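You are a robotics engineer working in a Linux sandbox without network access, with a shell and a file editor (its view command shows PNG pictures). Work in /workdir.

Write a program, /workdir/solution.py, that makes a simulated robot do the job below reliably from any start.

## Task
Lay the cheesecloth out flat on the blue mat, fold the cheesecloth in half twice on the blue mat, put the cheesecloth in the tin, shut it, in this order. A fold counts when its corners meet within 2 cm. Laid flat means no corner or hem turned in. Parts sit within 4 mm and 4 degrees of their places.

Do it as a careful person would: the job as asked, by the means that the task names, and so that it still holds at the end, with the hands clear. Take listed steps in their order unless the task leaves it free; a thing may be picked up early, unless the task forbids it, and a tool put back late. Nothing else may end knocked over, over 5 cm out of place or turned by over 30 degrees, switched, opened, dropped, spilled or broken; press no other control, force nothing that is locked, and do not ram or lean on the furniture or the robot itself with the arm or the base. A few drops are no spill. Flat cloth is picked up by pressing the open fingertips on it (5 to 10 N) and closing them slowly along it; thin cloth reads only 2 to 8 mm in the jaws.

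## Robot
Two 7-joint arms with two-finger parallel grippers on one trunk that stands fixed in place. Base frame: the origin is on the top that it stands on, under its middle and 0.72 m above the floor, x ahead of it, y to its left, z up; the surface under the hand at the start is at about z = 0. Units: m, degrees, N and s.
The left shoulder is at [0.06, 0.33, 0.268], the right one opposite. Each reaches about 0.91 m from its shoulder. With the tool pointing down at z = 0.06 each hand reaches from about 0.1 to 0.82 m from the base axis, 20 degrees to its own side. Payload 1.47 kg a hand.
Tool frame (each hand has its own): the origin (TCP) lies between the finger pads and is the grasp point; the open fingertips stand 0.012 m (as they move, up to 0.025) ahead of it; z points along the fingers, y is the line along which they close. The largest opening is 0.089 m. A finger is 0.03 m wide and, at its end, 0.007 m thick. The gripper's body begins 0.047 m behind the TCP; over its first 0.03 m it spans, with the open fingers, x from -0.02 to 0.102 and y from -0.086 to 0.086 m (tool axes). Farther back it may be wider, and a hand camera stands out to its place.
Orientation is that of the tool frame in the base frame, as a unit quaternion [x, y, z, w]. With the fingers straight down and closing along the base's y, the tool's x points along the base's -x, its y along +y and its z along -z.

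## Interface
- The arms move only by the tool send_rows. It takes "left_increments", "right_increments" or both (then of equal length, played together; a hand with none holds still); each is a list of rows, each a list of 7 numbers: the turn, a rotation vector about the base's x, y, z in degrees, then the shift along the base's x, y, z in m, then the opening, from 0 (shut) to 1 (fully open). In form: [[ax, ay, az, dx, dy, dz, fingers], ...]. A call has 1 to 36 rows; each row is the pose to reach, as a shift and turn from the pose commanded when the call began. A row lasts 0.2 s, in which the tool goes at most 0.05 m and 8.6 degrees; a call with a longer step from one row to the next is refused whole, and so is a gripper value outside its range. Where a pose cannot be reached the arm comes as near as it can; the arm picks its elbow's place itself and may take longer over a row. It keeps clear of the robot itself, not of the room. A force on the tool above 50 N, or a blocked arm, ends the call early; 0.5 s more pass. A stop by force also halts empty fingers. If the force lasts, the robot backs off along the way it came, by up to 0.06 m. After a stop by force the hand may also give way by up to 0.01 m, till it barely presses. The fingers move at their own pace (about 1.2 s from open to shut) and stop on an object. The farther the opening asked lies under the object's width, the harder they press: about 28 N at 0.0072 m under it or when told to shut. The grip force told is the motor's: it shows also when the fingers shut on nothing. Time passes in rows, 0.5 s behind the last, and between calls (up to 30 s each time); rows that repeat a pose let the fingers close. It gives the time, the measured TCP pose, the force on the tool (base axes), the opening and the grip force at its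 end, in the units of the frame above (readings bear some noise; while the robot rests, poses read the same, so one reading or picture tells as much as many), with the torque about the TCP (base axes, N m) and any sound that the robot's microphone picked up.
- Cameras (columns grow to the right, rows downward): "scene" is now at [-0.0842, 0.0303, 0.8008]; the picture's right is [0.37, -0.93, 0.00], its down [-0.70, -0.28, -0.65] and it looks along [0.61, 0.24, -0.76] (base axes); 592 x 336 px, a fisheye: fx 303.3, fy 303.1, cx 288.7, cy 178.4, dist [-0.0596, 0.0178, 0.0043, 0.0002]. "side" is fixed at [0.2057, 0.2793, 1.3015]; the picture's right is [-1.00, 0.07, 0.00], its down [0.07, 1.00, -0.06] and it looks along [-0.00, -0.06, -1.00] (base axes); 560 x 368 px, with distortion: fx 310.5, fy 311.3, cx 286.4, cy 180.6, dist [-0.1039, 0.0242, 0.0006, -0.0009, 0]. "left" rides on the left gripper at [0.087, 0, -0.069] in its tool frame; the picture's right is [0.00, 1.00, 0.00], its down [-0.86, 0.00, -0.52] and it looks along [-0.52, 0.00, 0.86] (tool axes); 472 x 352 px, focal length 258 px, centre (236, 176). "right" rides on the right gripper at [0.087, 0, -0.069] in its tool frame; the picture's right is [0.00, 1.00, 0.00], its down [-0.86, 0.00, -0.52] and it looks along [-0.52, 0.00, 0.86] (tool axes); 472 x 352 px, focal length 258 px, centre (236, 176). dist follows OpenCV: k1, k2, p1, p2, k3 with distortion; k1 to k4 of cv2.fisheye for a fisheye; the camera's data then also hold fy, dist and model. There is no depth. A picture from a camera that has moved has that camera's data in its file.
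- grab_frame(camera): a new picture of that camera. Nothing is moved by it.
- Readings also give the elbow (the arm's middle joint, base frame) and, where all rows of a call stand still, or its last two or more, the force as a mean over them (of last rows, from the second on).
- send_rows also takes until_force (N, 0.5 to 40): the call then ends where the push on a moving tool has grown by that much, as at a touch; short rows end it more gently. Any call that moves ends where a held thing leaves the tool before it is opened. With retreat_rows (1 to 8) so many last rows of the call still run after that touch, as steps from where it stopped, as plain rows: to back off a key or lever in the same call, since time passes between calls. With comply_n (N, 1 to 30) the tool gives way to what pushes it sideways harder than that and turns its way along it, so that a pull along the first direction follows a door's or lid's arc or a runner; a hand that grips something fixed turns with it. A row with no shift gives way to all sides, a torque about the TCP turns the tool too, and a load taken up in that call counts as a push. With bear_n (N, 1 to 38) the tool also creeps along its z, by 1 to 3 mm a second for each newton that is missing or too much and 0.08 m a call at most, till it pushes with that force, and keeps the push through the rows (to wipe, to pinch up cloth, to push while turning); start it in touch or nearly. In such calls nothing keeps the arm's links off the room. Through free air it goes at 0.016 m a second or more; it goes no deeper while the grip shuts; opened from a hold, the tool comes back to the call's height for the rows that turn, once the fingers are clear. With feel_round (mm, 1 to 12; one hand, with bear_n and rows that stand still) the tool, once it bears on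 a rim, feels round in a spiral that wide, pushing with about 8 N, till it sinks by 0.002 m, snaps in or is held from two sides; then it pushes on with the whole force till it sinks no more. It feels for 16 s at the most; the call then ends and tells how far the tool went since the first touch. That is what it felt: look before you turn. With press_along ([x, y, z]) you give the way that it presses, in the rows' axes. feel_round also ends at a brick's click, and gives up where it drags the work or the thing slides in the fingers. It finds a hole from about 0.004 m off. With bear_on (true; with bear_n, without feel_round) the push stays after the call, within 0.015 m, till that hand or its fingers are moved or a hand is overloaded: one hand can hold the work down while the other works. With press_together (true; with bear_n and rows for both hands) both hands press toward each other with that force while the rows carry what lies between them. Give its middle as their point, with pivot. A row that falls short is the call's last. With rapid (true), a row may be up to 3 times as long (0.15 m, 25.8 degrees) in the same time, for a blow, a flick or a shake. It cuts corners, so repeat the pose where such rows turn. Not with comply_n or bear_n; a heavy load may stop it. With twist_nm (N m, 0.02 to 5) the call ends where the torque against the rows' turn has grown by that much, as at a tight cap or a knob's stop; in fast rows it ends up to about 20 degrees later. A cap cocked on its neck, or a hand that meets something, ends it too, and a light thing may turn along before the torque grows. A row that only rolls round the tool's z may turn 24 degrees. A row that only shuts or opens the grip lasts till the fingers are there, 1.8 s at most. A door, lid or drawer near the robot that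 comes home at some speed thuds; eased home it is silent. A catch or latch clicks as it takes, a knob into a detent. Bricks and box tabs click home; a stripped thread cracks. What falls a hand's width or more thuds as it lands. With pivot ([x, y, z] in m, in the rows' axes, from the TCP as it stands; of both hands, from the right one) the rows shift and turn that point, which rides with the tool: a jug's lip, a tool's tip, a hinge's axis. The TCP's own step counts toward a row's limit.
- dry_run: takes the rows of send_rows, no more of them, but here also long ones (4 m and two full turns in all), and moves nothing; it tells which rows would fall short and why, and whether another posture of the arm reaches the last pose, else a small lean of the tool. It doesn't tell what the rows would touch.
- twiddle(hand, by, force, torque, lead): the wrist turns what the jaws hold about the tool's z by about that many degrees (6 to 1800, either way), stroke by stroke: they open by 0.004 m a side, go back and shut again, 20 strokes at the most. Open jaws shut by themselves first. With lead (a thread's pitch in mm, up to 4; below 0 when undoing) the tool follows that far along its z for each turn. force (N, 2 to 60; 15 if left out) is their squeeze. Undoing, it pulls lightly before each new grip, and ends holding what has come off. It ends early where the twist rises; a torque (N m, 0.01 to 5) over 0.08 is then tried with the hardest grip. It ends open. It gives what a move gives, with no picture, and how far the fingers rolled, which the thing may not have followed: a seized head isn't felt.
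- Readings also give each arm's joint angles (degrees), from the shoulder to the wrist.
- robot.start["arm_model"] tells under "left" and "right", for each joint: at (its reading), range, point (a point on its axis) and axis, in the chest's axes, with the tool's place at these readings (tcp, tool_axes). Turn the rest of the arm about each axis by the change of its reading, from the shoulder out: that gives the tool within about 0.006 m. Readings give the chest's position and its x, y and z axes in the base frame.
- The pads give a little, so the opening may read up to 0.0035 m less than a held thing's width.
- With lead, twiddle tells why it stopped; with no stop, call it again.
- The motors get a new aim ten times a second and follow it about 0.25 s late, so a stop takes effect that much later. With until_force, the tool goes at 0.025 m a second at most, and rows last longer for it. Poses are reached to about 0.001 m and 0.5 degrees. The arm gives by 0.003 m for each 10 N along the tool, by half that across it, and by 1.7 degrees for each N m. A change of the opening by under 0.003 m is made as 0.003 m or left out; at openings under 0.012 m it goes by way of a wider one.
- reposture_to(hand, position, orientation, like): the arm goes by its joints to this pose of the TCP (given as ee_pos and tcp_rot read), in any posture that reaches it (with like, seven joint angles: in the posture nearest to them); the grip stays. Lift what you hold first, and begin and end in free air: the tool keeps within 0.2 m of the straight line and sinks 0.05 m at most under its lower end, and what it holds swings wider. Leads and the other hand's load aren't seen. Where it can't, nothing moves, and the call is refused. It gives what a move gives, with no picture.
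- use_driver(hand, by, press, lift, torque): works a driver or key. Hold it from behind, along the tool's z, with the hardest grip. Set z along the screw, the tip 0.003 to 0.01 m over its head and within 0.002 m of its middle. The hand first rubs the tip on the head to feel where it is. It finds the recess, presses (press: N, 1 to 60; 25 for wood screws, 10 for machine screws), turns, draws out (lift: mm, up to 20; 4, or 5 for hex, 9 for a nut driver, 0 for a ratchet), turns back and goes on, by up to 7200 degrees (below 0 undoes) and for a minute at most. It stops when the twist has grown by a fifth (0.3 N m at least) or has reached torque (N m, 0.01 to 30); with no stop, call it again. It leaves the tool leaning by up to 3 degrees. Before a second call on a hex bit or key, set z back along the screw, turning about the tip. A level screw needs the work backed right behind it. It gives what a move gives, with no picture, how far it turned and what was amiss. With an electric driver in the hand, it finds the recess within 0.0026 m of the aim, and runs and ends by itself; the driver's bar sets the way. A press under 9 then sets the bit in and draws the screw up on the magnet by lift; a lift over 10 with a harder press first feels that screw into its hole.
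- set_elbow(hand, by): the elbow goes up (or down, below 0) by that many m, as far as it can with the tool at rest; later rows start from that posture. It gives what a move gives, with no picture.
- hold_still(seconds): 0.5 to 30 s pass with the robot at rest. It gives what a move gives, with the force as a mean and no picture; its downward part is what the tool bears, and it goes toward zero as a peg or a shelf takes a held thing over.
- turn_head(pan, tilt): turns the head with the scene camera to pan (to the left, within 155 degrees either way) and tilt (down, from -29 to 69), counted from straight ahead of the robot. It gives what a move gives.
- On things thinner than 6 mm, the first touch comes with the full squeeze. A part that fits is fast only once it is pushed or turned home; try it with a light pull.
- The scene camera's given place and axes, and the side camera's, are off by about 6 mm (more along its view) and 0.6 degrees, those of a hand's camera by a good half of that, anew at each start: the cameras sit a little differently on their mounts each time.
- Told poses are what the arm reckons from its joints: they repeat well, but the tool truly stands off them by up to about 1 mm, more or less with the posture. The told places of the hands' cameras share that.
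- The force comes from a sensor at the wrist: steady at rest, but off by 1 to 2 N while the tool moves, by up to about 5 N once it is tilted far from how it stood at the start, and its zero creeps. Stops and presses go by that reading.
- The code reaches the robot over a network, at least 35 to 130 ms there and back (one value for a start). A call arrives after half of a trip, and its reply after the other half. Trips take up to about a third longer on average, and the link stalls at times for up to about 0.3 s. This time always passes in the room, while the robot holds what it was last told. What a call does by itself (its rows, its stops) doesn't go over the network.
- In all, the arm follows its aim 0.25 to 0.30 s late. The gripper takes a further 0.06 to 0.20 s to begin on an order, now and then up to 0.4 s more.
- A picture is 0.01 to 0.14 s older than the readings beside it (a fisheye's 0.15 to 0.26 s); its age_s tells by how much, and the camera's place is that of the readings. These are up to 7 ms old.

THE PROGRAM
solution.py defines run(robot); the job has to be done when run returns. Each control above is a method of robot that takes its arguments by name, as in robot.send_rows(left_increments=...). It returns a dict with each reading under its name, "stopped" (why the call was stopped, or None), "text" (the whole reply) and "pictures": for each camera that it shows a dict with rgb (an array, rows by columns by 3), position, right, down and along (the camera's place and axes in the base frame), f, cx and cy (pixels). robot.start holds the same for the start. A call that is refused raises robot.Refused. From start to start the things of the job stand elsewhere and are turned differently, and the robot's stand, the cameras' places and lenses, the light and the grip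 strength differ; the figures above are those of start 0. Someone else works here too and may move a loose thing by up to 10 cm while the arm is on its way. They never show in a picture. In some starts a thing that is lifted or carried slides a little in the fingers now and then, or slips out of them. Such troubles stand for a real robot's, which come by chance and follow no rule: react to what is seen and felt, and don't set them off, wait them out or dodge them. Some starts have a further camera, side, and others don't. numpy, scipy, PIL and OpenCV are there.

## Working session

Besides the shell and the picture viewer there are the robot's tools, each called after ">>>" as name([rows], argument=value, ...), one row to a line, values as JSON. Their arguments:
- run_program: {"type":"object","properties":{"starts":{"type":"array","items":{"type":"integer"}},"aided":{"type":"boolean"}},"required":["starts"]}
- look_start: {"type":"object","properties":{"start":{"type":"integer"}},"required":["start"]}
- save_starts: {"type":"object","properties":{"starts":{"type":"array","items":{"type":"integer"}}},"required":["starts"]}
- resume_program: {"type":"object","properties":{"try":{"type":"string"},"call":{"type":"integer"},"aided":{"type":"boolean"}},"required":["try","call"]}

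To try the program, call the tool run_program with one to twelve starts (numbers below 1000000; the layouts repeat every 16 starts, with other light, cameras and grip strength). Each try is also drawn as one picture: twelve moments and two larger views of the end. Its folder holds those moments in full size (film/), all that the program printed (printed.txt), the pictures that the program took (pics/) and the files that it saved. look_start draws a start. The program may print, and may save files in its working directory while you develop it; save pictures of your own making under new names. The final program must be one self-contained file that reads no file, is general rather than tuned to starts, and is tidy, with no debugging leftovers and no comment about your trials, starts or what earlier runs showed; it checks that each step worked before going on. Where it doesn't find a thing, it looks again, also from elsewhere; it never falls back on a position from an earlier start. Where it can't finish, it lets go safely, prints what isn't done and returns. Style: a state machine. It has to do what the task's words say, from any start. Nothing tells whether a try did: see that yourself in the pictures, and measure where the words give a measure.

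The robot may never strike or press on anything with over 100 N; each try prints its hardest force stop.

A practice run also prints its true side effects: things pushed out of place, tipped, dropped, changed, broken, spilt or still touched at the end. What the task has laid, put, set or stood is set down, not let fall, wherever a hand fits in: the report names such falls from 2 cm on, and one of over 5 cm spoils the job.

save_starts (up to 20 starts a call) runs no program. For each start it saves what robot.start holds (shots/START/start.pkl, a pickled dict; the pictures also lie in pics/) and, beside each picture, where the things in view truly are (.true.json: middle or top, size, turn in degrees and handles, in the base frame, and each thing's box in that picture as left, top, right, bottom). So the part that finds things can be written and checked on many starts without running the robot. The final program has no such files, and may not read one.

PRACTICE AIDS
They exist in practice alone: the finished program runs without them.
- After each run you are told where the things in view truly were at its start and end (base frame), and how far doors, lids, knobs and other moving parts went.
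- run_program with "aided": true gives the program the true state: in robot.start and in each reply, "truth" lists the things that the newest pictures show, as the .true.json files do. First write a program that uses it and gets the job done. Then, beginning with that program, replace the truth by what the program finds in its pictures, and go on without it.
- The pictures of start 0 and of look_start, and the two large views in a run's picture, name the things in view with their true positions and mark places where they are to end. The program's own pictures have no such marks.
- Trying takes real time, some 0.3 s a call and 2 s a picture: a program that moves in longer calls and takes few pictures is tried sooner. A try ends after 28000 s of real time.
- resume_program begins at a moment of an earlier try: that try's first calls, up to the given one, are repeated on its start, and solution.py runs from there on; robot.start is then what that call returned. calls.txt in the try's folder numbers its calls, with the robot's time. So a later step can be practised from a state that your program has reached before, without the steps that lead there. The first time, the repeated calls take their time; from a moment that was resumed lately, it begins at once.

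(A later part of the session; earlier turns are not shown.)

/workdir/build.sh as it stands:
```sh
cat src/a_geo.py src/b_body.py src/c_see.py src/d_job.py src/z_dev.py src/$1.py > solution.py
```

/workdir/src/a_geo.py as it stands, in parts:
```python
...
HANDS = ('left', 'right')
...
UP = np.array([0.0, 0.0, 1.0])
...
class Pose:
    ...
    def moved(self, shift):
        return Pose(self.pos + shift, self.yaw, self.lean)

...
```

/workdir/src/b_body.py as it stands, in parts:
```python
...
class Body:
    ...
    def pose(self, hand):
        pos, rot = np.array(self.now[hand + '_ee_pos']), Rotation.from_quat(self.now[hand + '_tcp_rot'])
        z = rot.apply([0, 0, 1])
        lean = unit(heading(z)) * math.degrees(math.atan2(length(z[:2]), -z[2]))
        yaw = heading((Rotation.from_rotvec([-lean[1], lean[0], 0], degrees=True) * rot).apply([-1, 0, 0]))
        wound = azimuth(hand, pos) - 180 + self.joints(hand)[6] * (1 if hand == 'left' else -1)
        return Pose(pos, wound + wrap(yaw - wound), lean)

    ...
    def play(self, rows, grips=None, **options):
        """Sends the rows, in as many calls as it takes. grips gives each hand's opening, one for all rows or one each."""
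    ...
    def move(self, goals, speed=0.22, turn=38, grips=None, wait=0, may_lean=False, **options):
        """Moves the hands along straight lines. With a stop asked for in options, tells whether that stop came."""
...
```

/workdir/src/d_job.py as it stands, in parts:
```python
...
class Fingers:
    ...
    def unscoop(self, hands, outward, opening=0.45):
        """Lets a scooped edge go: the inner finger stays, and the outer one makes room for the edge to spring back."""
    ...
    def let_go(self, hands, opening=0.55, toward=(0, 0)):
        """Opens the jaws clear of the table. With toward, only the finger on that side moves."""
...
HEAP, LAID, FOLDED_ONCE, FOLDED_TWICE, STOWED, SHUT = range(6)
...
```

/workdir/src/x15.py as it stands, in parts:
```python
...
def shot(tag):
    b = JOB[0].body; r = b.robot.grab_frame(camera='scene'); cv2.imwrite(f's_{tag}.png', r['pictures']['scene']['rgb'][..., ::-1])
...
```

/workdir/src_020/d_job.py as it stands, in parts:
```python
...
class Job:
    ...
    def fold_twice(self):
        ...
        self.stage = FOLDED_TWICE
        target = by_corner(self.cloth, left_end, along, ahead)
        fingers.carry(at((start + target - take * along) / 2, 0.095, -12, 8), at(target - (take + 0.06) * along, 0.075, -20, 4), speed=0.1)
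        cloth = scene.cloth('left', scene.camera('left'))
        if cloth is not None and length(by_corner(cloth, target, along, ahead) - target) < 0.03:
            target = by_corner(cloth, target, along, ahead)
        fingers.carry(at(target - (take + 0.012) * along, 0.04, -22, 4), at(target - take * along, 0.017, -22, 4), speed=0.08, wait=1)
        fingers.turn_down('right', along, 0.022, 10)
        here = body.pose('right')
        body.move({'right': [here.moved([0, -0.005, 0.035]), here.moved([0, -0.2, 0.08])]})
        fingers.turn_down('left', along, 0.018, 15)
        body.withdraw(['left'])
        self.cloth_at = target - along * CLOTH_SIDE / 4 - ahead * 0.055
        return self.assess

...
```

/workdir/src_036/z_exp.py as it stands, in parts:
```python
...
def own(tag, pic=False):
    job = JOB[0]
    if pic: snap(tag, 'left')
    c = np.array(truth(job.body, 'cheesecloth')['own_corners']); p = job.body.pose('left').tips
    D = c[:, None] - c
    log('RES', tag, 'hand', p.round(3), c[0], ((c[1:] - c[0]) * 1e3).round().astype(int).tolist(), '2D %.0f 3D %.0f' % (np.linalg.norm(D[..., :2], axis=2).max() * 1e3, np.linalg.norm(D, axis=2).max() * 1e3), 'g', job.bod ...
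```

```bash
cd /workdir; sed -n 341,700p src/d_job.py
```

```text
        for _ in range(3):
            spot = choose(self.see_cloth(hand, point, 0.3, yaws))
            self.fingers.check_hold([OTHER[hand]])
            if self.fingers.pinch({hand: spot}):
                return
            self.body.withdraw([hand])
        raise Setback('the corner was missed')

    def take_trailing_corner(self):
        """Takes that corner too. Unless the hands then hold the ends of a diagonal, the one with the poorer hold lets go."""
        body, fingers, first = self.body, self.fingers, self.holder
        second, held = OTHER[first], body.pose(first).tips[:2]

        def trailing(cloth):
            farthest = cloth.edge[np.argmax(np.linalg.norm(cloth.edge - held, axis=1))]
            return self.corner_spot(second, cloth.corner_toward(direction(farthest - held)))

        self.take_second(second, held - [0, 0.3 * SIDES[first]], [-180, -180 + 45 * SIDES[second]], trailing)
        span = float(np.clip(length(body.pose(second).tips[:2] - held), 0.2, 0.3))
        fingers.carry(fingers.abreast(0.38, self.aside(), 0.26, span, self.facing_yaws()))
        span = fingers.stretch(0.42 - span)
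        right_suits = abs(wrap(fingers.twist['right'] - 135)) < 30
        if right_suits and span > DIAGONAL_SPAN:
            return self.halve
        self.handovers += 1
        if self.handovers > 6:
            raise Setback('no two opposite corners were found')
        keep_right = right_suits and fingers.cornered['right'] and span > CLOTH_SIDE - 0.01 and self.handovers % 3
        self.holder = 'right' if keep_right else second
        fingers.let_go([OTHER[self.holder]])
        body.park(OTHER[self.holder])
        return self.draw_out

    def aside(self):
        """The y at which the triangle is laid, its side corner clear of the mat's rim."""
        return min(0.0, self.scene.mat_low[1] - 0.03)

    def facing_yaws(self):
        return {h: self.fingers.yaw_for(h, -90 * side, *((x, self.aside() + 0.18 * side) for x in (0.18, self.scene.edge_x)))
                for h, side in SIDES.items()}

    def halve(self):
        """Lays the cloth down as a triangle, one side corner standing out toward the robot."""
        body, fingers, edge_x = self.body, self.fingers, self.scene.edge_x
        start, end, y, yaws = max(0.175, edge_x - 0.31), edge_x - 0.025, self.aside(), self.facing_yaws()
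        span = length(body.pose('left').tips - body.pose('right').tips) - 0.015
        fingers.carry(fingers.abreast(start, y, 0.26, span, yaws), wait=2)
        fingers.carry(fingers.abreast(start + 0.16, y, 0.07, span, yaws), fingers.abreast(end, y, 0.012, span, yaws), speed=0.15)
        fingers.let_go(['left'])
        return self.take_side_corner

    def take_side_corner(self):
        held = self.body.pose('right').tips[:2]
        self.take_second('left', held + [-0.15, 0.17], [-180, -135, -225], lambda cloth: Spot.at_corner(cloth.corner_toward(unit(180)), 0))
        return self.lay

    def lay(self):
        """With two neighbouring corners held: lets the cloth hang, then draws it over the table's edge onto the mat."""
        body, fingers, scene, ahead = self.body, self.fingers, self.scene, unit(0)
        foot, drop, beyond = SHOULDER['left'], CLOTH_SIDE - 0.02, scene.edge_x + 0.04
        end, y = max(scene.mat_high[0] - 0.022 - drop, foot[0] + 0.08), scene.mat_low[1] + 0.175
        beside_foot = math.sqrt(max(0, 0.104 ** 2 - (end - foot[0]) ** 2))
        if abs(y + HEM_SPAN / 2 - foot[1]) < beside_foot:
            y = foot[1] + beside_foot - HEM_SPAN / 2
        yaws = {h: fingers.yaw_for(h, -45 * sign, (0.25, y + 0.11 * sign), (beyond, y + 0.11 * sign)) for h, sign in SIDES.items()}
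        here = {hand: body.pose(hand) for hand in HANDS}
        span = min(length(here['left'].tips - here['right'].tips), CLOTH_SIDE - 0.11)
        hang = fingers.abreast(scene.edge_x - 0.08, y - 0.05, 0.29, span, yaws, ahead)
        fingers.carry({h: body.eased(h, (2 * here[h].tips + hang[h].tips) / 3 + 0.06 * UP, (2 * here[h].yaw + yaws[h]) / 3)
                       for h in HANDS}, hang)
        span = fingers.stretch(0.10) - 0.006
        if abs(span - HEM_SPAN) > 0.025:
            raise Setback('the hands do not hold the ends of one hem')

        def at(x, z):
            return fingers.abreast(x, y, z, span, yaws, ahead)

        fingers.carry(at(beyond, drop + 0.035), at(beyond, drop - 0.035), wait=2)
        fingers.carry(at(scene.edge_x - 0.07, 0.11), at(end + 0.08, 0.045), at(end + 0.02, 0.028), speed=0.12)
        fingers.carry({h: pose.moved(0.014 * math.sin(math.radians(length(pose.lean))) * UP)
                       for h, pose in at(end, MAT_TOP + 0.006).items()}, speed=0.05)
        self.stage, self.cloth_at = LAID, np.array([end + drop / 2, y])
        fingers.rub({h: unit(-90 * sign) for h, sign in SIDES.items()}, 0.0, PINCH, 3)
        body.withdraw(HANDS)
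        return self.assess

    # ---- folding

    def fold_once(self):
        """Lifts the cloth by its middle line, so that both halves hang together, and lays them down one on the other."""
        fingers, scene, ahead = self.fingers, self.scene, unit(0)
        tips = self.square_tips()
        middles = {h: tips[far] + direction(tips[near] - tips[far]) * 0.146 for h, near, far in (('left', 0, 3), ('right', 1, 2))}
        across = direction(middles['left'] - middles['right'])
        along = unit(heading(across) - 90)
        self.body.park('right')
        if not fingers.pinch({h: Spot(self.cloth.rim(middles[h], sign * across) - sign * across * PINCH_IN, along, -90, heading(along))
                              for h, sign in SIDES.items()}):
            raise Setback('a hem was missed')
        self.stage, y = FOLDED_ONCE, scene.mat_low[1] + 0.175
        x, middle_x = min(scene.mat_high[0], 0.47) + 0.05, max(tips[:, 0].mean(), 0.3)
        yaws = {h: fingers.yaw_for(h, 0, (middle_x, y + 0.14 * sign), (x, y + 0.14 * sign)) for h, sign in SIDES.items()}
        fingers.carry(fingers.abreast(middle_x, y, 0.16, CLOTH_SIDE - 0.05, yaws, ahead), speed=0.12)
        span = fingers.stretch(0.06) - 0.008
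        fingers.carry(fingers.abreast(x, y, 0.155, span, yaws, ahead), wait=2)
        fingers.carry(*(fingers.abreast(x - back, y, z, span, yaws, ahead) for back, z in ((0.06, 0.105), (0.16, 0.04), (0.2, 0.015))),
                      speed=0.1)
        fingers.let_go(HANDS)
        self.cloth_at = np.array([x - 0.145, y])
        return self.assess

    def fold_twice(self):
        """Turns the strip's right end over onto its left end, the left hand at its far corner and the right hand at its near one.
        The hands lean apart, which keeps the arms clear of each other."""
        body, fingers, scene, box = self.body, self.fingers, self.scene, self.cloth.box()
        along = unit(90 + wrap(box.yaw - 90, 180))
        ahead, askew = unit(heading(along) - 90), unit(heading(along) + STRIP_SKEW)
        right_end, left_end = self.cloth.rim(box.middle, -along), self.cloth.rim(box.middle, along)
        far, near = (self.cloth.by_corner(right_end, -along, side, 0.012) for side in (ahead, -ahead))
        target = self.cloth.by_corner(left_end, along, ahead, 0.009)
        body.go('left', body.eased('left', [*(far + 0.2 * along), 0.1], -180))
        down = fingers.scoop({'left': Spot(far, askew, -180, 90), 'right': Spot(near, along, 0, 90)}, 2, STRIP_TAKE, {'right': 14 * ahead})
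        fingers.check_layers(down, along)
        start, beside = down['left'].tips[:2], ((down['right'].tips - down['left'].tips)[:2] @ ahead + 0.006) * ahead
        onward = unit(heading(along) - STRIP_SKEW)

        def at(place, z, left_pitch, right_pitch, opening=0.0):
            """Both hands, with the left one's right fingertip at the place."""
            poses = {'left': Pose.tips_at([*place, z], down['left'].yaw - 2 * STRIP_SKEW, left_pitch * onward - 4 * ahead),
                     'right': Pose.tips_at([*(place + beside), z + 0.005], down['right'].yaw, right_pitch * along + 13 * ahead)}
            return {h: pose.moved(pose.rot.apply([0, -SIDES[h] * opening * JAW / 2, 0])) for h, pose in poses.items()}

        self.stage, self.cloth_at = FOLDED_TWICE, target - 0.075 * along - 0.06 * ahead
        landing = target - STRIP_TAKE * onward
        fingers.carry(at((start + landing) / 2, 0.085, -10, 8), at(landing - 0.05 * along, 0.07, -12, 12), speed=0.1)
        cloth = scene.cloth('left', scene.camera('left'))
        seen = cloth.by_corner(target, along, ahead, 0.009) if cloth else target
        if length(seen - target) < 0.02:
            target = seen
        landing, openings = target - (STRIP_TAKE + 0.001) * onward, np.array([0.15, 0.3, 0.45, 0.45])
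        fingers.carry(at(landing - 0.01 * along, 0.04, -8, 14), at(landing, 0.014, 0, 15), speed=0.08, wait=1)
        body.play({h: [at(landing, 0.014, 9 * o, 15 + 11 * o, o)[h] for o in openings] for h in HANDS}, dict.fromkeys(HANDS, openings))

        # One hand pins the flap while the other strokes its curled end flat.
        body.move({'right': body.pose('right').moved(-0.02 * UP)}, speed=0.025, until_force=3)
        body.move({'left': [at(p, 0.0095, 5, 0, 0.45)['left'] for p in (landing, target + 0.008 * onward)]}, speed=0.04)
        fingers.press('left', at(target - 0.008 * onward, 0.011, 5, 0, 0.45)['left'])
        body.move({'right': [at(p, 0.011, 4, 22, 0.45)['right'] for p in (landing, landing + (STRIP_TAKE + 0.006) * along)]}, speed=0.04)
        body.move({h: body.pose(h).moved(0.05 * UP) for h in HANDS})
        body.move({'right': body.pose('right').moved([0, -0.25, 0.04])}, may_lean=True)
        return self.assess

    # ---- the tin

    def stow(self):
        """Takes the packet by its four loose corners, so that none can shift, and lays it down along the tin's diagonal."""
        body, fingers, scene, box = self.body, self.fingers, self.scene, self.cloth.box()
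        self.tin = scene.find_tin(self.tin)
        out, drop = unit(wrap(box.yaw, 90) + 45), CLOTH_SIDE / math.sqrt(2) + 0.005 - PACKET_TAKE
        down = fingers.scoop({'left': Spot(self.cloth.rim(box.corner_toward(out), out), -out, -225, heading(-out))}, 4, PACKET_TAKE)
        fingers.check_layers(down, -out)
        here = down['left']
        fingers.carry({'left': body.eased('left', [*(here.tips[:2] - out * 0.1), drop + 0.08], here.yaw)}, speed=0.1)

        def over_tin(offset, z, lean, aside=0.0):
            diagonal, yaw = unit(self.tin.yaw + 45), here.yaw + wrap(self.tin.yaw + 45 - heading(out))
            place = self.tin.middle + diagonal * offset + unit(yaw) * aside
            return {'left': body.eased('left', [*place, z], yaw, lean=-lean * diagonal, spare=0.4)}

        for aside in (0.03, 0.0, 0.06, 0.03):
            fingers.carry(over_tin(-0.05, drop + 0.1, 0, aside), speed=0.12, wait=1)
            last, self.tin = self.tin, scene.follow_tin(scene.camera('left'), self.tin) or self.tin
            if self.tin is not last and length(self.tin.middle - last.middle) < 0.01:
                break
        else:
            raise Setback('the tin is not in sight')
        end, diagonal = 0.095 - PACKET_TAKE, unit(self.tin.yaw + 45)
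        fingers.carry(over_tin(-0.095, drop + 0.08, 25), speed=0.12, wait=3)
        fingers.carry(*(over_tin(offset, z, 25) for offset, z in ((-0.095, drop + 0.025), (-0.06, drop - 0.025), (end - 0.047, 0.075),
                                                                  (end - 0.012, 0.04), (end, 0.016))), speed=0.08)
        fingers.unscoop(['left'], diagonal, 0.27)
        fingers.smooth('left', over_tin(end - 0.014, 0.013, -3)['left'], diagonal)
        return self.check_stowed

    def check_stowed(self):
        scene = self.scene
        self.tin = scene.find_tin(self.tin)
        cloth = scene.cloth_in_tin(scene.camera('left'), self.tin)
        box = cloth and cloth.box()
        if not cloth or cloth.area < 0.9 * box.length * box.width or box.width < CLOTH_SIDE / 2 - 0.02 or cloth.crease() > 0.02:
            self.stage = HEAP
            raise Setback('the packet does not lie folded in the tin')
        self.stage = STOWED
        return self.take_lid

    def fetch_back(self):
        """Brings a cloth that lies badly in or on the tin back to the table."""
        body, fingers, scene = self.body, self.fingers, self.scene
        self.stage = HEAP
        body.park('right')
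        tin = self.tin = scene.find_tin(self.tin)
        cloth = scene.cloth_in_tin(scene.camera('left'), tin)
        if cloth is None:
            raise Setback('the cloth is not in sight')
        place = tin.middle + np.clip(cloth.middle - tin.middle, -0.04, 0.04)
        if not fingers.pinch({'left': Spot(place, unit(tin.yaw + 90), -180, 0)}):
            raise Setback('the cloth was missed')
        self.cloth_at = np.array([scene.edge_x - 0.17, scene.mat_low[1] + 0.05])
        fingers.carry(*({'left': body.eased('left', p, -180)} for p in ([*place, 0.33], [*self.cloth_at, 0.33], [*self.cloth_at, 0.03])))
        fingers.let_go(['left'])
        return self.assess

    def take_lid(self):
        """Feels down to the lid astride its handle and grips that."""
        body, scene = self.body, self.scene
        lid = self.lid = scene.find_lid(self.lid)
        yaw = -155 + wrap(lid.yaw + 155, 180)
        pose = body.eased('left', [*lid.middle, lid.top], yaw, unit(yaw), spare=0.1)
        body.hover({'left': pose}, 0.45, 0.06)
        bars = scene.bars(scene.shelf_view(scene.camera('left'), lid.top + 0.02))
        if not any(abs(cross(bar.middle - lid.middle, unit(lid.yaw))) < 0.006 and length(bar.middle - lid.middle) < 0.02 for bar in bars):
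            raise Setback('the lid is not where it was')
        body.move({'left': pose.moved(0.012 * UP)}, speed=0.1)
        if not body.move({'left': pose.moved(-0.016 * UP)}, speed=0.02, until_force=4):
            raise Setback('the lid was not felt')
        body.move({'left': body.pose('left').moved(0.005 * UP)})
        body.set_grips({'left': 0.0})
        if not 0.006 < body.gap('left') < 0.02:
            body.set_grips({'left': 0.45})
            raise Setback('the handle was missed')
        self.lid_hold = body.pose('left').tips[2] - (lid.top if self.covers(lid) else LID_TOP), pose.lean @ unit(yaw)
        if self.covers(lid):
            raise Setback('the lid has to be put on anew')
        self.lid_place = replace(lid, yaw=yaw)
        return self.shut

    def covers(self, lid):
        return self.lid_place is not None and length(lid.middle - self.tin.middle) < TIN_SIDE - 0.02

    def lid_pose(self, middle, yaw, top):
        """The pose that has the held lid level at that place."""
        above, lean = self.lid_hold
        return Pose.tips_at([*middle, top + above], yaw, unit(yaw) * lean)

    def carry_lid(self, middle, yaw, top):
        """Takes the lid over the tin's rim to a place and lowers it till it touches; tells whether it got as low as it should."""
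        body, here, high = self.body, self.body.pose('left'), LID_SHUT + 0.035
        between = (here.tips[:2] + middle) / 2 + [0, 0.12 * length(here.tips[:2] - middle)]
        body.move({'left': [self.lid_pose(here.tips[:2], here.yaw, high), self.lid_pose(between, (here.yaw + yaw) / 2, high),
                            self.lid_pose(middle, yaw, high), self.lid_pose(middle, yaw, top + 0.024)]}, speed=0.12)
        if body.gap('left') < 0.006:
            raise Setback('the lid has slipped out')
        body.move({'left': self.lid_pose(middle, yaw, top - 0.008)}, speed=0.02, until_force=6)
        return body.pose('left').tips[2] - self.lid_hold[0] < top + 0.005

    def let_lid_go(self):
        self.body.set_grips({'left': 0.45})
        self.lid_hold = None
        self.body.withdraw(['left'])

    def shut(self):
        body, tin = self.body, self.tin
        yaw = (-90 if body.pose('left').yaw > -200 else -270) + tin.yaw
        if not self.carry_lid(tin.middle, yaw, LID_SHUT):
            raise Setback('the lid does not go down over the rim')
        self.lid = replace(self.lid, middle=tin.middle)
        self.let_lid_go()
        return self.check_shut

    def check_shut(self):
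        lid = self.lid = self.scene.find_lid(self.lid)
        if not self.covers(lid):
            return self.check_stowed
        if length(lid.middle - self.tin.middle) > 0.005 or abs(wrap(lid.yaw - self.tin.yaw, 90)) > 3 or lid.top > LID_SHUT + 0.007:
            return self.take_lid
        self.stage = SHUT
        print('The cloth lies folded in the shut tin.')
        return None

    # ---- setbacks

    def free_hands(self):
        """Sets down what the hands hold and lifts them clear."""
        body, fingers = self.body, self.fingers
        holding = [hand for hand in HANDS if fingers.holds(hand)]
        for hand in HANDS:
            if hand not in holding and body.pose(hand).tips[2] < 0.12:
                body.withdraw([hand])
        if self.lid_hold:
            if holding:
                self.carry_lid(self.lid_place.middle, self.lid_place.yaw, LID_TOP)
                self.lid = self.lid_place
            self.let_lid_go()
        elif holding:
            for hand in set(HANDS) - set(holding):
                if body.pose(hand).tips[2] > 0.05:
                    body.park(hand)
            here = {hand: body.pose(hand) for hand in holding}
            middle = np.mean([pose.tips for pose in here.values()], axis=0)
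            low = middle[2] < 0.04 and middle[0] < self.scene.edge_x and middle[1] < self.scene.mat_high[1]
            place = middle[:2] if low else np.array([self.scene.edge_x - 0.16, np.clip(middle[1], -0.1, self.scene.mat_low[1] + 0.15)])
            heights = [0.015] if low else [max(middle[2], 0.2), 0.03]
            body.move({h: [body.eased(h, [*(p.tips[:2] - middle[:2] + place), z], p.yaw) for z in heights] for h, p in here.items()},
                      may_lean=True)
            self.cloth_at = place
            fingers.let_go(holding, 0.45)

    def free_hands_plainly(self):
        """The last resort, which no limit of the arms' postures bars: over the table, down to a touch, open, and up."""
        body = self.body
        for hand in HANDS:
            if self.fingers.holds(hand):
                here = body.pose(hand)
                over = here.moved([min(0, self.scene.edge_x - 0.1 - here.tips[0]), 0, 0])
                body.play(body.route({hand: [over, over.moved((0.015 - here.tips[2]) * UP)]}, 0.1, 38), until_force=6)
                body.set_grips({hand: 0.45})
        self.lid_hold = None
        body.play(body.route({h: body.pose(h).moved(max(0, 0.15 - body.pose(h).tips[2]) * UP) for h in HANDS}, 0.15, 38))

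    def clear(self):
        try:
            self.free_hands()
        except Setback as setback:
            print(f'free_hands: {setback}')
            self.free_hands_plainly()

    def recover(self):
        self.clear()
        if not self.surveyed:
            return self.survey
        return self.assess if self.stage < STOWED else self.check_shut

    def give_up(self):
        print('Not done: ' + ', '.join(STEPS[self.stage:]))
        with suppress(Setback):
            self.clear()
        return None


def run(robot):
    Job(robot).run()
```

```bash
cd /workdir; cat src/z_dev.py src/z_exp.py src/z_resume.py src/x14.py src/x15.py; cat dev/mockx.py; ls dev
```

```text
import time, pickle, os, traceback, builtins, re, functools
np.set_printoptions(precision=4, suppress=True, linewidth=200)
T0 = time.time()
def log(*a):
    with open('log.txt', 'a') as F: builtins.print(*a, file=F)
def print(*a):
    log('PRINT', *a); builtins.print(*a)
def start_no(): return int(re.search(r'start(\d+)', os.getcwd()).group(1))
def truth(body, name, key=None):
    for t in body.now.get('truth') or []:
        if t['name'] == name and (key is None or key in t): return t
STATE = ['']
_call = Body.call
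_n = [0]
def call(self, control, **a):
    t = self.now['time']
    r = _call(self, control, **a)
    extra = [l[:200] for l in r['text'].split('\n') if l and not l.startswith(('time', 'left_', 'right_', 'chest', 'head', 'right joints', 'left joints', 'taken', 'hardest', 'stops so'))]
    who = '<'.join(f.name for f in traceback.extract_stack()[-2:-8:-1] if f.name not in ('play', '<module>', 'wrapped', 'run'))
    with open('moves.txt', 'a') as F:
        builtins.print(f"{self.now['time']:.1f} +{self.now['time']-t:.1f} {control} {who}", *[f"| {h[0]} {self.pose(h).tips} {self.pose(h).yaw:.0f} {self.pose(h).lean.round(0)} g{self.gap(h)*1e3:.1f} J{np.array(self.joints(h)).round(0).astype(int).tolist()} F{self.now[h+'_ft_force']}" for h in HANDS if h + '_increments' in a or a.get('hand') == h], *extra, file=F)
    if extra and control != 'dry_run' and 'as much as was asked' not in str(extra): log(f"{self.now['time']:.1f} note", extra)
    if control == 'grab_frame':
        _n[0] += 1
        job = JOB[0]
        extra = dict(mount=job.scene.mount.get(a['camera']), wood=job.scene.wood.get(a['camera']), edge_x=job.scene.edge_x, mat=(job.scene.mat_low, job.scene.mat_high))
        pickle.dump((r['pictures'][a['camera']], {k: v for k, v in self.now.items() if k not in ('pictures', 'arm_model')}, extra), open(f"p{_n[0]:03d}_{STATE[0]}_{a['camera']}.pkl", 'wb'))
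        c = truth(self, 'cheesecloth') or {}
        l, t = truth(self, 'tin lid') or {}, truth(self, 'tin', 'centre') or {}
        if STATE[0] in ('take_lid', 'shut', 'check_shut') or 'lid' in STATE[0]: log(f"{self.now['time']:.1f} pic {_n[0]} {STATE[0]} lid {l.get('centre')} {l.get('yaw')} {l.get('tilt')} tin {t.get('centre')} {t.get('yaw')}")
        elif STATE[0] != 'survey': log(f"{self.now['time']:.1f} pic {_n[0]} {STATE[0]} own {c.get('own_corners')} open {c.get('lies_open')} top {c.get('top_z')}")
    return r
Body.call = call
JOB = [None]
Corner.__repr__ = lambda s: f'C({s.tip} ang {s.angle:.0f} out {heading(s.out):.0f} run {s.runs[0]*1e3:.0f},{s.runs[1]*1e3:.0f} sc {s.score:.2f})'
Box.__repr__ = lambda s: f'B({s.middle} yaw {s.yaw:.1f} {s.length:.4f} x {s.width:.4f} top {s.top:.4f})'
def hook(cls, name, before=None, after=None):
    f = getattr(cls, name)
    @functools.wraps(f)
    def wrapped(self, *a, **k):
        if before: before(self, *a)
        r = f(self, *a, **k)
        if after: after(self, r, *a)
        return r
    setattr(cls, name, wrapped)
def snap(tag, cam):
    s = STATE[0]; STATE[0] = tag; JOB[0].body.picture(cam); STATE[0] = s
for _name in ('survey assess take_heap draw_out take_trailing_corner halve take_side_corner lay smooth fold_once fold_twice stow check_stowed fetch_back take_lid shut check_shut recover give_up').split():
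    def _b(self, _name=_name): STATE[0] = _name; log(f"{self.body.now['time']:.1f} == {_name} (stage {self.stage}; call {len(open('moves.txt').readlines()) if os.path.exists('moves.txt') else 0})")
    if hasattr(Job, _name): hook(Job, _name, _b)
def _cloth(self, c, *a):
    if c is None: return log('     no cloth')
    b = c.box(); y = wrap(b.yaw, 90); tips = np.array([c.tip_toward(unit(y + t)) for t in (135, -135, -45, 45)])
    log(f'     {b} fill {c.area/b.length/b.width:.3f} sight {c.in_sight.mean():.2f} sides {np.linalg.norm(tips - np.roll(tips, 1, 0), axis=1).round(3)}')
    if JOB[0].stage == HEAP:
        for x in c.corners[:3]: log('    ', x)
hook(Scene, 'cloth', after=_cloth); hook(Scene, 'cloth_in_tin', after=_cloth)
hook(Scene, 'calibrate', after=lambda s, r, h, *a: log('     calib', h, r, (s.mount[h][:3] * 1e3).round(1), np.degrees(s.mount[h][3:]).round(2), 'wood', round(s.wood[h], 3), 'edge', s.edge_x))
hook(Scene, 'spot_tin', after=lambda s, r, *a: log('     tin', r)); hook(Scene, 'spot_lid', after=lambda s, r, *a: log('     lid', r))
hook(Fingers, 'stretch', after=lambda s, r, *a: log(f'     span {r:.3f}'))
hook(Fingers, 'pinch', after=lambda s, r, spots: log('     pinch', {h: s.body.gap(h) for h in spots}))
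hook(Fingers, 'scoop', after=lambda s, r, *a: [log('     scoop', s.body.gap(h), h, p.tips) for h, p in r.items()])
hook(Body, 'apart', after=lambda s, r, rows: (lambda m: m < 0.05 and log(f'     room {m:.3f}'))(min(l.room_to(r_) for l, r_ in zip(*(rows.get(h, [s.pose(h)] * len(next(iter(rows.values())))) for h in HANDS)))))
hook(Job, '__init__', after=lambda s, r, *a: (JOB.__setitem__(0, s), setup(s)))
_run = run
def run(robot):
    try: _run(robot)
    except Exception: log(traceback.format_exc()); print(traceback.format_exc()[-400:])
    print(STATE, round(time.time() - T0))
exec(open('/workdir/src/z_resume.py').read())
RUN = int(re.search(r'/(\d+)_start', os.getcwd()).group(1))
def setup(job): pass
def own(tag, pic=False):
    job = JOB[0]
    if pic: snap(tag, 'left')
    c = np.array(truth(job.body, 'cheesecloth')['own_corners']); p = job.body.pose('left').tips
    D = c[:, None] - c
    log('RES', tag, 'hand', p.round(3), c[0], ((c[1:] - c[0]) * 1e3).round().astype(int).tolist(), '2D %.0f 3D %.0f' % (np.linalg.norm(D[..., :2], axis=2).max() * 1e3, np.linalg.norm(D, axis=2).max() * 1e3), 'g', job.body.gap('left'), job.body.gap('right'), job.body.now['left_ft_force'][2], job.body.now['left_ft_torque'])

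import glob
def resumed(robot, tag):
    """fills in what a resumed start lacks; gives the saved calibration"""
    n = start_no(); first = pickle.load(open(f'/workdir/shots/{n if os.path.exists(f"/workdir/shots/{n}") else n % 16}/start.pkl', 'rb'))
    pk = {f: pickle.load(open(f, 'rb')) for f in sorted(glob.glob(f'/workdir/runs/{tag}_start{n}/p0*.pkl')) if 'survey' not in f}
    t = robot.start.get('time')
    now = min((p[1] for p in pk.values()), key=lambda x: abs(x['time'] - t))
    for k, v in {**first, **now}.items(): robot.start.setdefault(k, v)
    job = Job(robot); s = job.scene
    for f, p in pk.items():
        h = f[:-4].split('_')[-1]; s.mount[h], s.wood[h], s.edge_x, (s.mat_low, s.mat_high) = p[2]['mount'], p[2]['wood'], p[2]['edge_x'], p[2]['mat']
    job.surveyed = True; job.body.elbow_limit = s.mat_high[0] - 0.58
    job.cloth_at = np.array(truth(job.body, 'cheesecloth')['centre'][:2]) if truth(job.body, 'cheesecloth') else (s.mat_low + s.mat_high) / 2
    return job
def spread(body):
    c = np.array(truth(body, 'cheesecloth')['own_corners']); d = np.linalg.norm(c[:, None] - c, axis=2).max()
    return f'spread {d*1e3:.0f} rel {((c - c[c[:, 2].argmin()]) * 1e3).round().astype(int).tolist()}'
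exec(open('/workdir/src/z_exp.py').read())
N = start_no()
PRESS = (8, 20, 30)[N % 3]
def setup(job):
    log('RES', PRESS)
    rec = job.recover
    def recover():
        return None if time.time() - T0 > 1500 else rec()
    job.recover = recover
def late(): return STATE[0] in ('fold_twice', 'stow')
hook(Job, 'fold_twice', before=lambda s: own('strip'), after=lambda s, r: own('folded'))
hook(Fingers, 'rub', after=lambda s, r, ways, a, b, *_: late() and own('rub ' + ''.join(h[0] for h in ways)))
hook(Fingers, 'check_layers', after=lambda s, r, *a: own('peek'))
hook(Fingers, 'unscoop', before=lambda s, *a: own('land'), after=lambda s, r, *a: own('freed'))
hook(Fingers, 'press', before=lambda s, *a: own('swept'), after=lambda s, r, *a: own('press'))
hook(Fingers, 'smooth', after=lambda s, r, *a: own('smoothed', True))
hook(Scene, 'follow_tin', after=lambda s, r, *a: log('     follow', r))
hook(Cloth, 'crease', after=lambda s, r: log(f'     crease {r:.3f} blunt {s.bluntness():.3f}'))
hook(Job, 'carry_lid', after=lambda s, r, *a: log('     lid at', s.body.pose('left').tips[2] - s.lid_hold[0], r))
exec(open('/workdir/src/z_exp.py').read())
def shot(tag):
    b = JOB[0].body; r = b.robot.grab_frame(camera='scene'); cv2.imwrite(f's_{tag}.png', r['pictures']['scene']['rgb'][..., ::-1])
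def fold_m(self, take, off):
    body, fingers, scene, cloth, box = self.body, self.fingers, self.scene, self.cloth, self.cloth.box()
    along = unit(90 + wrap(box.yaw - 90, 180)); ahead = unit(heading(along) - 90)
    middle = (cloth.rim(box.middle, -along) + cloth.rim(box.middle, along)) / 2
    far, near = cloth.rim(middle - off * along, ahead), cloth.rim(middle, -ahead) + 0.012 * ahead
    wide = (take + 0.006) / JAW
    tilt = lambda o: math.degrees(math.atan2(0.0022, max(o * JAW, 0.008) + 0.005))
    L = Pose.tips_at([*(far - ahead * (take - wide * JAW / 2)), MAT_TOP + 0.007], heading(ahead) - 90, -tilt(wide) * ahead)
    R = fingers.on_edge(Pose.tips_at([*near, MAT_TOP + 0.008], heading(ahead), 22 * ahead))
    log('RES room', L.room_to(R))
    body.hover({'left': L}, wide); body.move({'left': L}, speed=0.1)
    fingers.rub({'left': -ahead}, wide, 0.0, 14, tilt); own('scooped')
    body.hover({'right': R}, PINCH); body.move({'right': R}, speed=0.1)
    fingers.rub({'right': np.zeros(2)}, PINCH, 0.0, 8); own('pinched'); shot('pinched')
    down = {h: body.pose(h) for h in HANDS}
    def at(dy, z): return {h: p.moved([*(along * dy), z - p.tips[2]]) for h, p in down.items()}
    fingers.carry(at(0, 0.06), speed=0.08); own('tent', True); shot('tent')
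    fingers.carry(at(-0.02, 0.165), speed=0.1)
    fingers.carry(at(-0.14, 0.165), speed=0.12, wait=2); own('hang', True); shot('hang')
    fingers.carry(at(-0.08, 0.105), speed=0.1); own('touch'); shot('touch')
    fingers.carry(at(0.02, 0.045), at(0.06, 0.018), speed=0.1); own('land', True); shot('land')
    fingers.let_go(['right'], 0.45); fingers.unscoop(['left'], ahead)
    body.withdraw(['left']); own('freed')
    body.move({'right': body.pose('right').moved([0, -0.25, 0.04])}, may_lean=True)
    self.stage, self.cloth_at = FOLDED_TWICE, middle
def stow_c(self, out0, take):
    body, fingers, scene, box = self.body, self.fingers, self.scene, self.cloth.box()
    self.tin = Box(np.array(truth(body, 'blue mat')['top'][:2]) + [0.077, 0.34], 0, TIN_SIDE, TIN_SIDE)
    out, drop = unit(wrap(box.yaw, 90) + out0), CLOTH_SIDE / math.sqrt(2) + 0.005 - take
    down = fingers.scoop({'left': Spot(self.cloth.rim(box.corner_toward(out), out), -out, -180, heading(-out))}, 4, take); own('scooped')
    here = down['left']
    fingers.carry({'left': body.eased('left', [*(here.tips[:2] - out * 0.1), drop + 0.08], here.yaw)}, speed=0.1); own('lifted'); shot('lifted')
    def over_tin(offset, z, lean):
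        diagonal, yaw = unit(self.tin.yaw + out0), here.yaw + wrap(self.tin.yaw + out0 - heading(out))
        return {'left': body.eased('left', [*(self.tin.middle + diagonal * offset), z], yaw, lean=-lean * diagonal, spare=0.4)}
    end, diagonal = 0.1 - take, unit(self.tin.yaw + out0)
    fingers.carry(over_tin(-0.095, drop + 0.08, 15), speed=0.12, wait=3); own('over'); shot('over')
    fingers.carry(*(over_tin(offset, z, 15) for offset, z in ((-0.095, drop + 0.025), (-0.06, drop - 0.025))), speed=0.08); own('touch'); shot('tin')
    fingers.carry(*(over_tin(offset, z, 15) for offset, z in ((end - 0.047, 0.075), (end - 0.012, 0.04), (end, 0.016))), speed=0.08); own('land')
    fingers.unscoop(['left'], diagonal, 0.3); body.withdraw(['left']); own('freed')
    scene.look('left', self.tin.middle, 0.3); own('end')
def _run(robot):
    job = self = resumed(robot, '037'); job.stage = FOLDED_ONCE; STATE[0] = 'x'
    job.body.call('turn_head', pan=25, tilt=55)
    try:
        job.cloth = job.find_cloth(); own('strip')
        fold_m(job, 0.04, 0.015)
        STATE[0] = 'assess'; job.cloth = job.find_cloth(); own('packet'); STATE[0] = 'x'
        stow_c(job, 135, 0.04)
    finally:
        os.system('grep RES log.txt | cut -c1-130 >> printed.txt')
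"""runs a resume experiment on the kinematic stand-in"""
import sys,re
s=open('/workdir/dev/mock.py').read().replace("G['run'](R())","")
s=s.replace("    def hold_still","    def turn_head(s,**a): return s.rep(1)\n    def hold_still").replace("    def grab_frame(s,camera):\n","    def grab_frame(s,camera):\n        if camera=='scene': return {'pictures':{'scene':{'rgb':np.zeros((4,4,3),np.uint8)}}}\n")
s=s.replace("'centre':[0,0,0]}]","'centre':[*m,0]},{'name':'blue mat','top':[*m,0]}]")
exec(s)
def resumed(robot,tag):
    job=G['Job'](robot); sc=job.scene; sc.mat_low,sc.mat_high,sc.edge_x=m-[.19,.2],m+[.19,.2],far+.03; sc.wood={'left':-0.47,'right':-0.47}
    job.surveyed=True; job.body.elbow_limit=far-0.58; job.cloth_at=m+[0.1,0]; job.body.park('left'); job.body.park('right'); return job
G['resumed']=resumed; G['run'](R()); print(open('log.txt').read()[-1500:])
base.py
brief.sh
draw.py
e1.py
e2.py
e3.py
e4.py
e5.py
e6.py
e7.py
kin.py
lib.py
load.py
mock.py
mockx.py
mont.py
ov.py
res.sh
seq.py
t1.py
t10.py
t11.py
t12.py
t13.py
t14.py
t15.py
t16.py
t17.py
t18.py
t19.py
t2.py
t20.py
t21.py
t22.py
t23.py
t24.py
t3.py
t4.py
t5.py
t6.py
t7.py
t8.py
t9.py
vis.py
```

```bash
cd /workdir; python3 - <<'E'
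s=open('src/x15.py').read()
old=s[s.index("    fingers.let_go(['right'], 0.45); fingers.unscoop(['left'], ahead)"):s.index("    self.stage, self.cloth_at = FOLDED_TWICE, middle")]
new="""    here = body.pose('right')
    body.play({'right': [here] * 5}, {'right': np.array([0.12, 0.25, 0.35, 0.45, 0.45])})
    fingers.unscoop(['left'], ahead, 0.35); own('opened')
    body.move({h: body.pose(h).moved(0.05 * UP) for h in HANDS}); own('freed'); shot('freed')
    body.move({'right': body.pose('right').moved([0, -0.25, 0.04])}, may_lean=True)
"""
s=s.replace(old,new)
open('src/x15.py','w').write(s)
E
sh build.sh x15; cd /tmp && mkdir -p mk && cd /workdir && python3 dev/mockx.py 183 2>&1 | tail -30; sed -n 70,82p runs/037_start183/calls.txt
```

```text
['x'] 2
(0.6600000000000001), 0.01]] open None top None
     B([0.377 0.3  ] yaw 0.0 0.1500 x 0.1500 top 0.0000) fill 0.980 sight 0.80 sides [0.143 0.149 0.129 0.139]
     scoop 0.003 left [0.3312 0.3458 0.01  ]
RES scooped hand [0.331 0.346 0.01 ] [0.422 0.66  0.01 ] [[0, 0, 0], [0, 0, 0], [0, 0, 0]] 2D 0 3D 0 g 0.003 0.0887 0.0 [0.0, 0.0, 0.0]
RES lifted hand [0.402 0.275 0.256] [0.422 0.66  0.01 ] [[0, 0, 0], [0, 0, 0], [0, 0, 0]] 2D 0 3D 0 g 0.003 0.0887 0.0 [0.0, 0.0, 0.0]
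RES over hand [0.419 0.523 0.256] [0.422 0.66  0.01 ] [[0, 0, 0], [0, 0, 0], [0, 0, 0]] 2D 0 3D 0 g 0.003 0.0887 0.0 [0.0, 0.0, 0.0]
RES touch hand [0.394 0.548 0.151] [0.422 0.66  0.01 ] [[0, 0, 0], [0, 0, 0], [0, 0, 0]] 2D 0 3D 0 g 0.003 0.0887 0.0 [0.0, 0.0, 0.0]
RES land hand [0.31  0.632 0.016] [0.422 0.66  0.01 ] [[0, 0, 0], [0, 0, 0], [0, 0, 0]] 2D 0 3D 0 g 0.003 0.0887 0.0 [0.0, 0.0, 0.0]
RES freed hand [0.3   0.642 0.109] [0.422 0.66  0.01 ] [[0, 0, 0], [0, 0, 0], [0, 0, 0]] 2D 0 3D 0 g 0.026609999999999998 0.0887 0.0 [0.0, 0.0, 0.0]
73.5 pic 7 x own [[np.float64(0.42200000000000004), np.float64(0.6600000000000001), 0.01], [np.float64(0.42200000000000004), np.float64(0.6600000000000001), 0.01], [np.float64(0.42200000000000004), np.float64(0.6600000000000001), 0.01], [np.float64(0.42200000000000004), np.float64(0.6600000000000001), 0.01]] open None top None
RES end hand [0.336 0.574 0.187] [0.422 0.66  0.01 ] [[0, 0, 0], [0, 0, 0], [0, 0, 0]] 2D 0 3D 0 g 0.0887 0.0887 0.0 [0.0, 0.0, 0.0]
PRINT ['x'] 2

70 155.2 s send_rows
71 157.9 s send_rows
72 159.1 s send_rows
73 162.1 s reposture_to
74 164.6 s send_rows
75 166.7 s reposture_to
76 168.1 s send_rows
77 168.2 s grab_frame
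78 169.9 s send_rows
79 172.8 s reposture_to
80 174.4 s send_rows
81 174.5 s grab_frame
82 176.1 s send_rows
```

>>> resume_program(try="037_start183", call=77, aided=true)

```text
start 183: the program ran to its end; ended at 185 s after 10 calls; force stops 0; side effects: strain cloth is still touched; picture: runs/038_start183/film.png
truly, at the start (base frame, m): cheesecloth middle [0.321, -0.179, 0.015], its own corners [[0.231, -0.191, 0.003], [0.227, -0.106, 0.001], [0.303, -0.061, 0.001], [0.462, -0.235, 0.001]], 35% lying open; blue mat top [0.275, 0.25, 0.003], turned 90.0 degrees; tin top [0.352, 0.59, 0.004], turned 90.0 degrees; tin lid middle [0.025, 0.585, 0.02], turned 125.0 degrees; tin middle [0.352, 0.59, 0.025], turned 90.0 degrees
truly, at the end (base frame, m): cheesecloth middle [0.384, 0.223, 0.007], its own corners [[0.461, 0.35, 0.004], [0.472, 0.345, 0.005], [0.461, 0.094, 0.006], [0.453, 0.096, 0.004]], 45% lying open; blue mat top [0.275, 0.25, 0.003], turned 90.0 degrees; tin top [0.352, 0.59, 0.004], turned 90.0 degrees; tin lid middle [0.025, 0.585, 0.02], turned 125.0 degrees; tin middle [0.352, 0.59, 0.025], turned 90.0 degrees
move({hand: [self.eased(hand, np.maximum(here.tips, [0.3, -1, 0.18]), here.yaw), pose]}, may_lean=True)
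    ~~~~~~~~~^^^^^^^^^^^^^^^^^^^^^^^^^^^^^^^^^^^^^^^^^^^^^^^^^^^^^^^^^^^^^^^^^^^^^^^^^^^^^^^^^^^^^^^^^^^^^^^^^^^
  File "solution.py", line 291, in move
    raise Setback(f'the {hand} hand fell short of {poses[-1].pos.round(2)}')
<run_path>.Setback: the right hand fell short of [0.32 0.23 0.13]

['x'] 660
```

```bash
cd /workdir; cat runs/038_start183/log.txt | cut -c1-260; cut -c1-330 runs/038_start183/moves.txt; ls runs/038_start183
```

```text
170.4 pic 1 x own [[0.435, 0.377, 0.004], [0.447, 0.374, 0.005], [0.448, 0.078, 0.006], [0.442, 0.079, 0.004]] open 0.51 top 0.019
     B([0.371  0.2243] yaw 90.0 0.3070 x 0.1580 top 0.0000) fill 0.970 sight 1.00 sides [0.151 0.305 0.153 0.296]
RES strip hand [0.425 0.226 0.246] [0.435 0.377 0.004] [[12, -3, 1], [13, -299, 2], [7, -298, 0]] 2D 299 3D 299 g 0.0888 0.0888 0.1 [0.03, -0.01, 0.0]
RES room 0.04929360845340408
RES scooped hand [0.415 0.209 0.004] [0.461 0.35  0.004] [[11, -5, 1], [0, -256, 2], [-8, -254, 0]] 2D 256 3D 256 g 0.0032 0.0888 12.6 [-0.03, -0.01, 0.01]
     room 0.031
184.5 note ['right hand out of reach, approached as far as the arm can: row 2 (row 2: the arm would meet the other arm; short by 0.009 m and 3.0 degrees)']
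Traceback (most recent call last):
  File "solution.py", line 306, in reposture
    self.call('reposture_to', hand=hand, position=pose.pos.tolist(), orientation=pose.rot.as_quat().tolist(),
    ~~~~~~~~~^^^^^^^^^^^^^^^^^^^^^^^^^^^^^^^^^^^^^^^^^^^^^^^^^^^^^^^^^^^^^^^^^^^^^^^^^^^^^^^^^^^^^^^^^^^^^^^^
  File "solution.py", line 1519, in call
    r = _call(self, control, **a)
  File "solution.py", line 188, in call
    raise Setback(f'{control} was refused: {refusal}') from None
<run_path>.Setback: reposture_to was refused: it found no way there; nothing moved

During handling of the above exception, another exception occurred:

Traceback (most recent call last):
  File "solution.py", line 1569, in run
    try: _run(robot)
         ~~~~^^^^^^^
  File "solution.py", line 1623, in _run
    fold_m(job, 0.04, 0.015)
    ~~~~~~^^^^^^^^^^^^^^^^^^
  File "solution.py", line 1587, in fold_m
    body.hover({'right': R}, PINCH); body.move({'right': R}, speed=0.1)
    ~~~~~~~~~~^^^^^^^^^^^^^^^^^^^^^
  File "solution.py", line 325, in hover
    self.reposture(hand, self.eased(hand, pose.tips + (height + 0.04) * UP, pose.yaw))
    ~~~~~~~~~~~~~~^^^^^^^^^^^^^^^^^^^^^^^^^^^^^^^^^^^^^^^^^^^^^^^^^^^^^^^^^^^^^^^^^^^^
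  File "solution.py", line 310, in reposture
    self.move({hand: [self.eased(hand, np.maximum(here.tips, [0.3, -1, 0.18]), here.yaw), pose]}, may_lean=True)
    ~~~~~~~~~^^^^^^^^^^^^^^^^^^^^^^^^^^^^^^^^^^^^^^^^^^^^^^^^^^^^^^^^^^^^^^^^^^^^^^^^^^^^^^^^^^^^^^^^^^^^^^^^^^^
  File "solution.py", line 291, in move
    raise Setback(f'the {hand} hand fell short of {poses[-1].pos.round(2)}')
<run_path>.Setback: the right hand fell short of [0.32 0.23 0.13]

PRINT move({hand: [self.eased(hand, np.maximum(here.tips, [0.3, -1, 0.18]), here.yaw), pose]}, may_lean=True)
    ~~~~~~~~~^^^^^^^^^^^^^^^^^^^^^^^^^^^^^^^^^^^^^^^^^^^^^^^^^^^^^^^^^^^^^^^^^^^^^^^^^^^^^^^^^^^^^^^^^^^^^^^^^^^
  File "solution.py", line 291, in move
    raise Setback(f'the {hand} hand fell short of {poses[-1].pos.round(2)}')
<run_path>.Setback: the right hand fell short of [0.32 0.23 0.13]

PRINT ['x'] 660
169.6 +1.4 turn_head _run<_run_code<_run_module_as_main
170.4 +0.8 send_rows move<go<look<find_cloth<_run | l [0.4248 0.2261 0.2459] -180 [-0. -0.] g88.8 J[15, -19, 0, 129, 0, 70, 15] F[-0.1, -0.2, 0.1]
170.4 +0.0 grab_frame picture<camera<look<find_cloth<_run
173.3 +2.9 reposture_to reposture<hover<fold_m<_run | l [0.4332 0.2108 0.1   ] -90 [-0. -0.] g88.8 J[16, -6, 2, 142, 0, 44, 107] F[0.0, 0.1, -0.1]
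174.7 +1.4 send_rows move<hover<fold_m<_run | l [0.433  0.2103 0.0597] -90 [-2.  0.] g46.8 J[16, 1, 2, 142, 1, 39, 107] F[-0.2, 0.1, -0.2]
175.9 +1.2 send_rows move<fold_m<_run | l [0.4333 0.2105 0.0098] -90 [-3. -0.] g46.8 J[16, 9, 2, 142, 1, 31, 106] F[0.0, 0.0, 0.0]
178.7 +2.8 send_rows rub<fold_m<_run | l [0.4154 0.2089 0.0042] -90 [-9. -0.] g3.2 J[15, 11, 2, 140, 4, 37, 104] F[2.7, 0.0, 12.6]
183.5 +4.8 send_rows move<reposture<hover<fold_m<_run | r [0.337  0.0918 0.125 ] -37 [-0.  0.] g88.8 J[32, 13, 26, 116, -7, 52, -81] F[-0.3, 0.1, 0.2]
184.5 +1.0 send_rows move<reposture<hover<fold_m<_run | r [0.3303 0.1349 0.1194] -25 [-0.  0.] g88.8 J[35, 20, 28, 108, -11, 55, -88] F[0.1, 0.0, -0.2] right hand out of reach, approached as far as the arm can: row 2 (row 2: the arm would meet the other arm; short by 0.009 m and 3.0 degrees)
calls.txt
film
film.png
log.txt
moves.txt
p001_x_left.pkl
pics
printed.txt
solution.py
```

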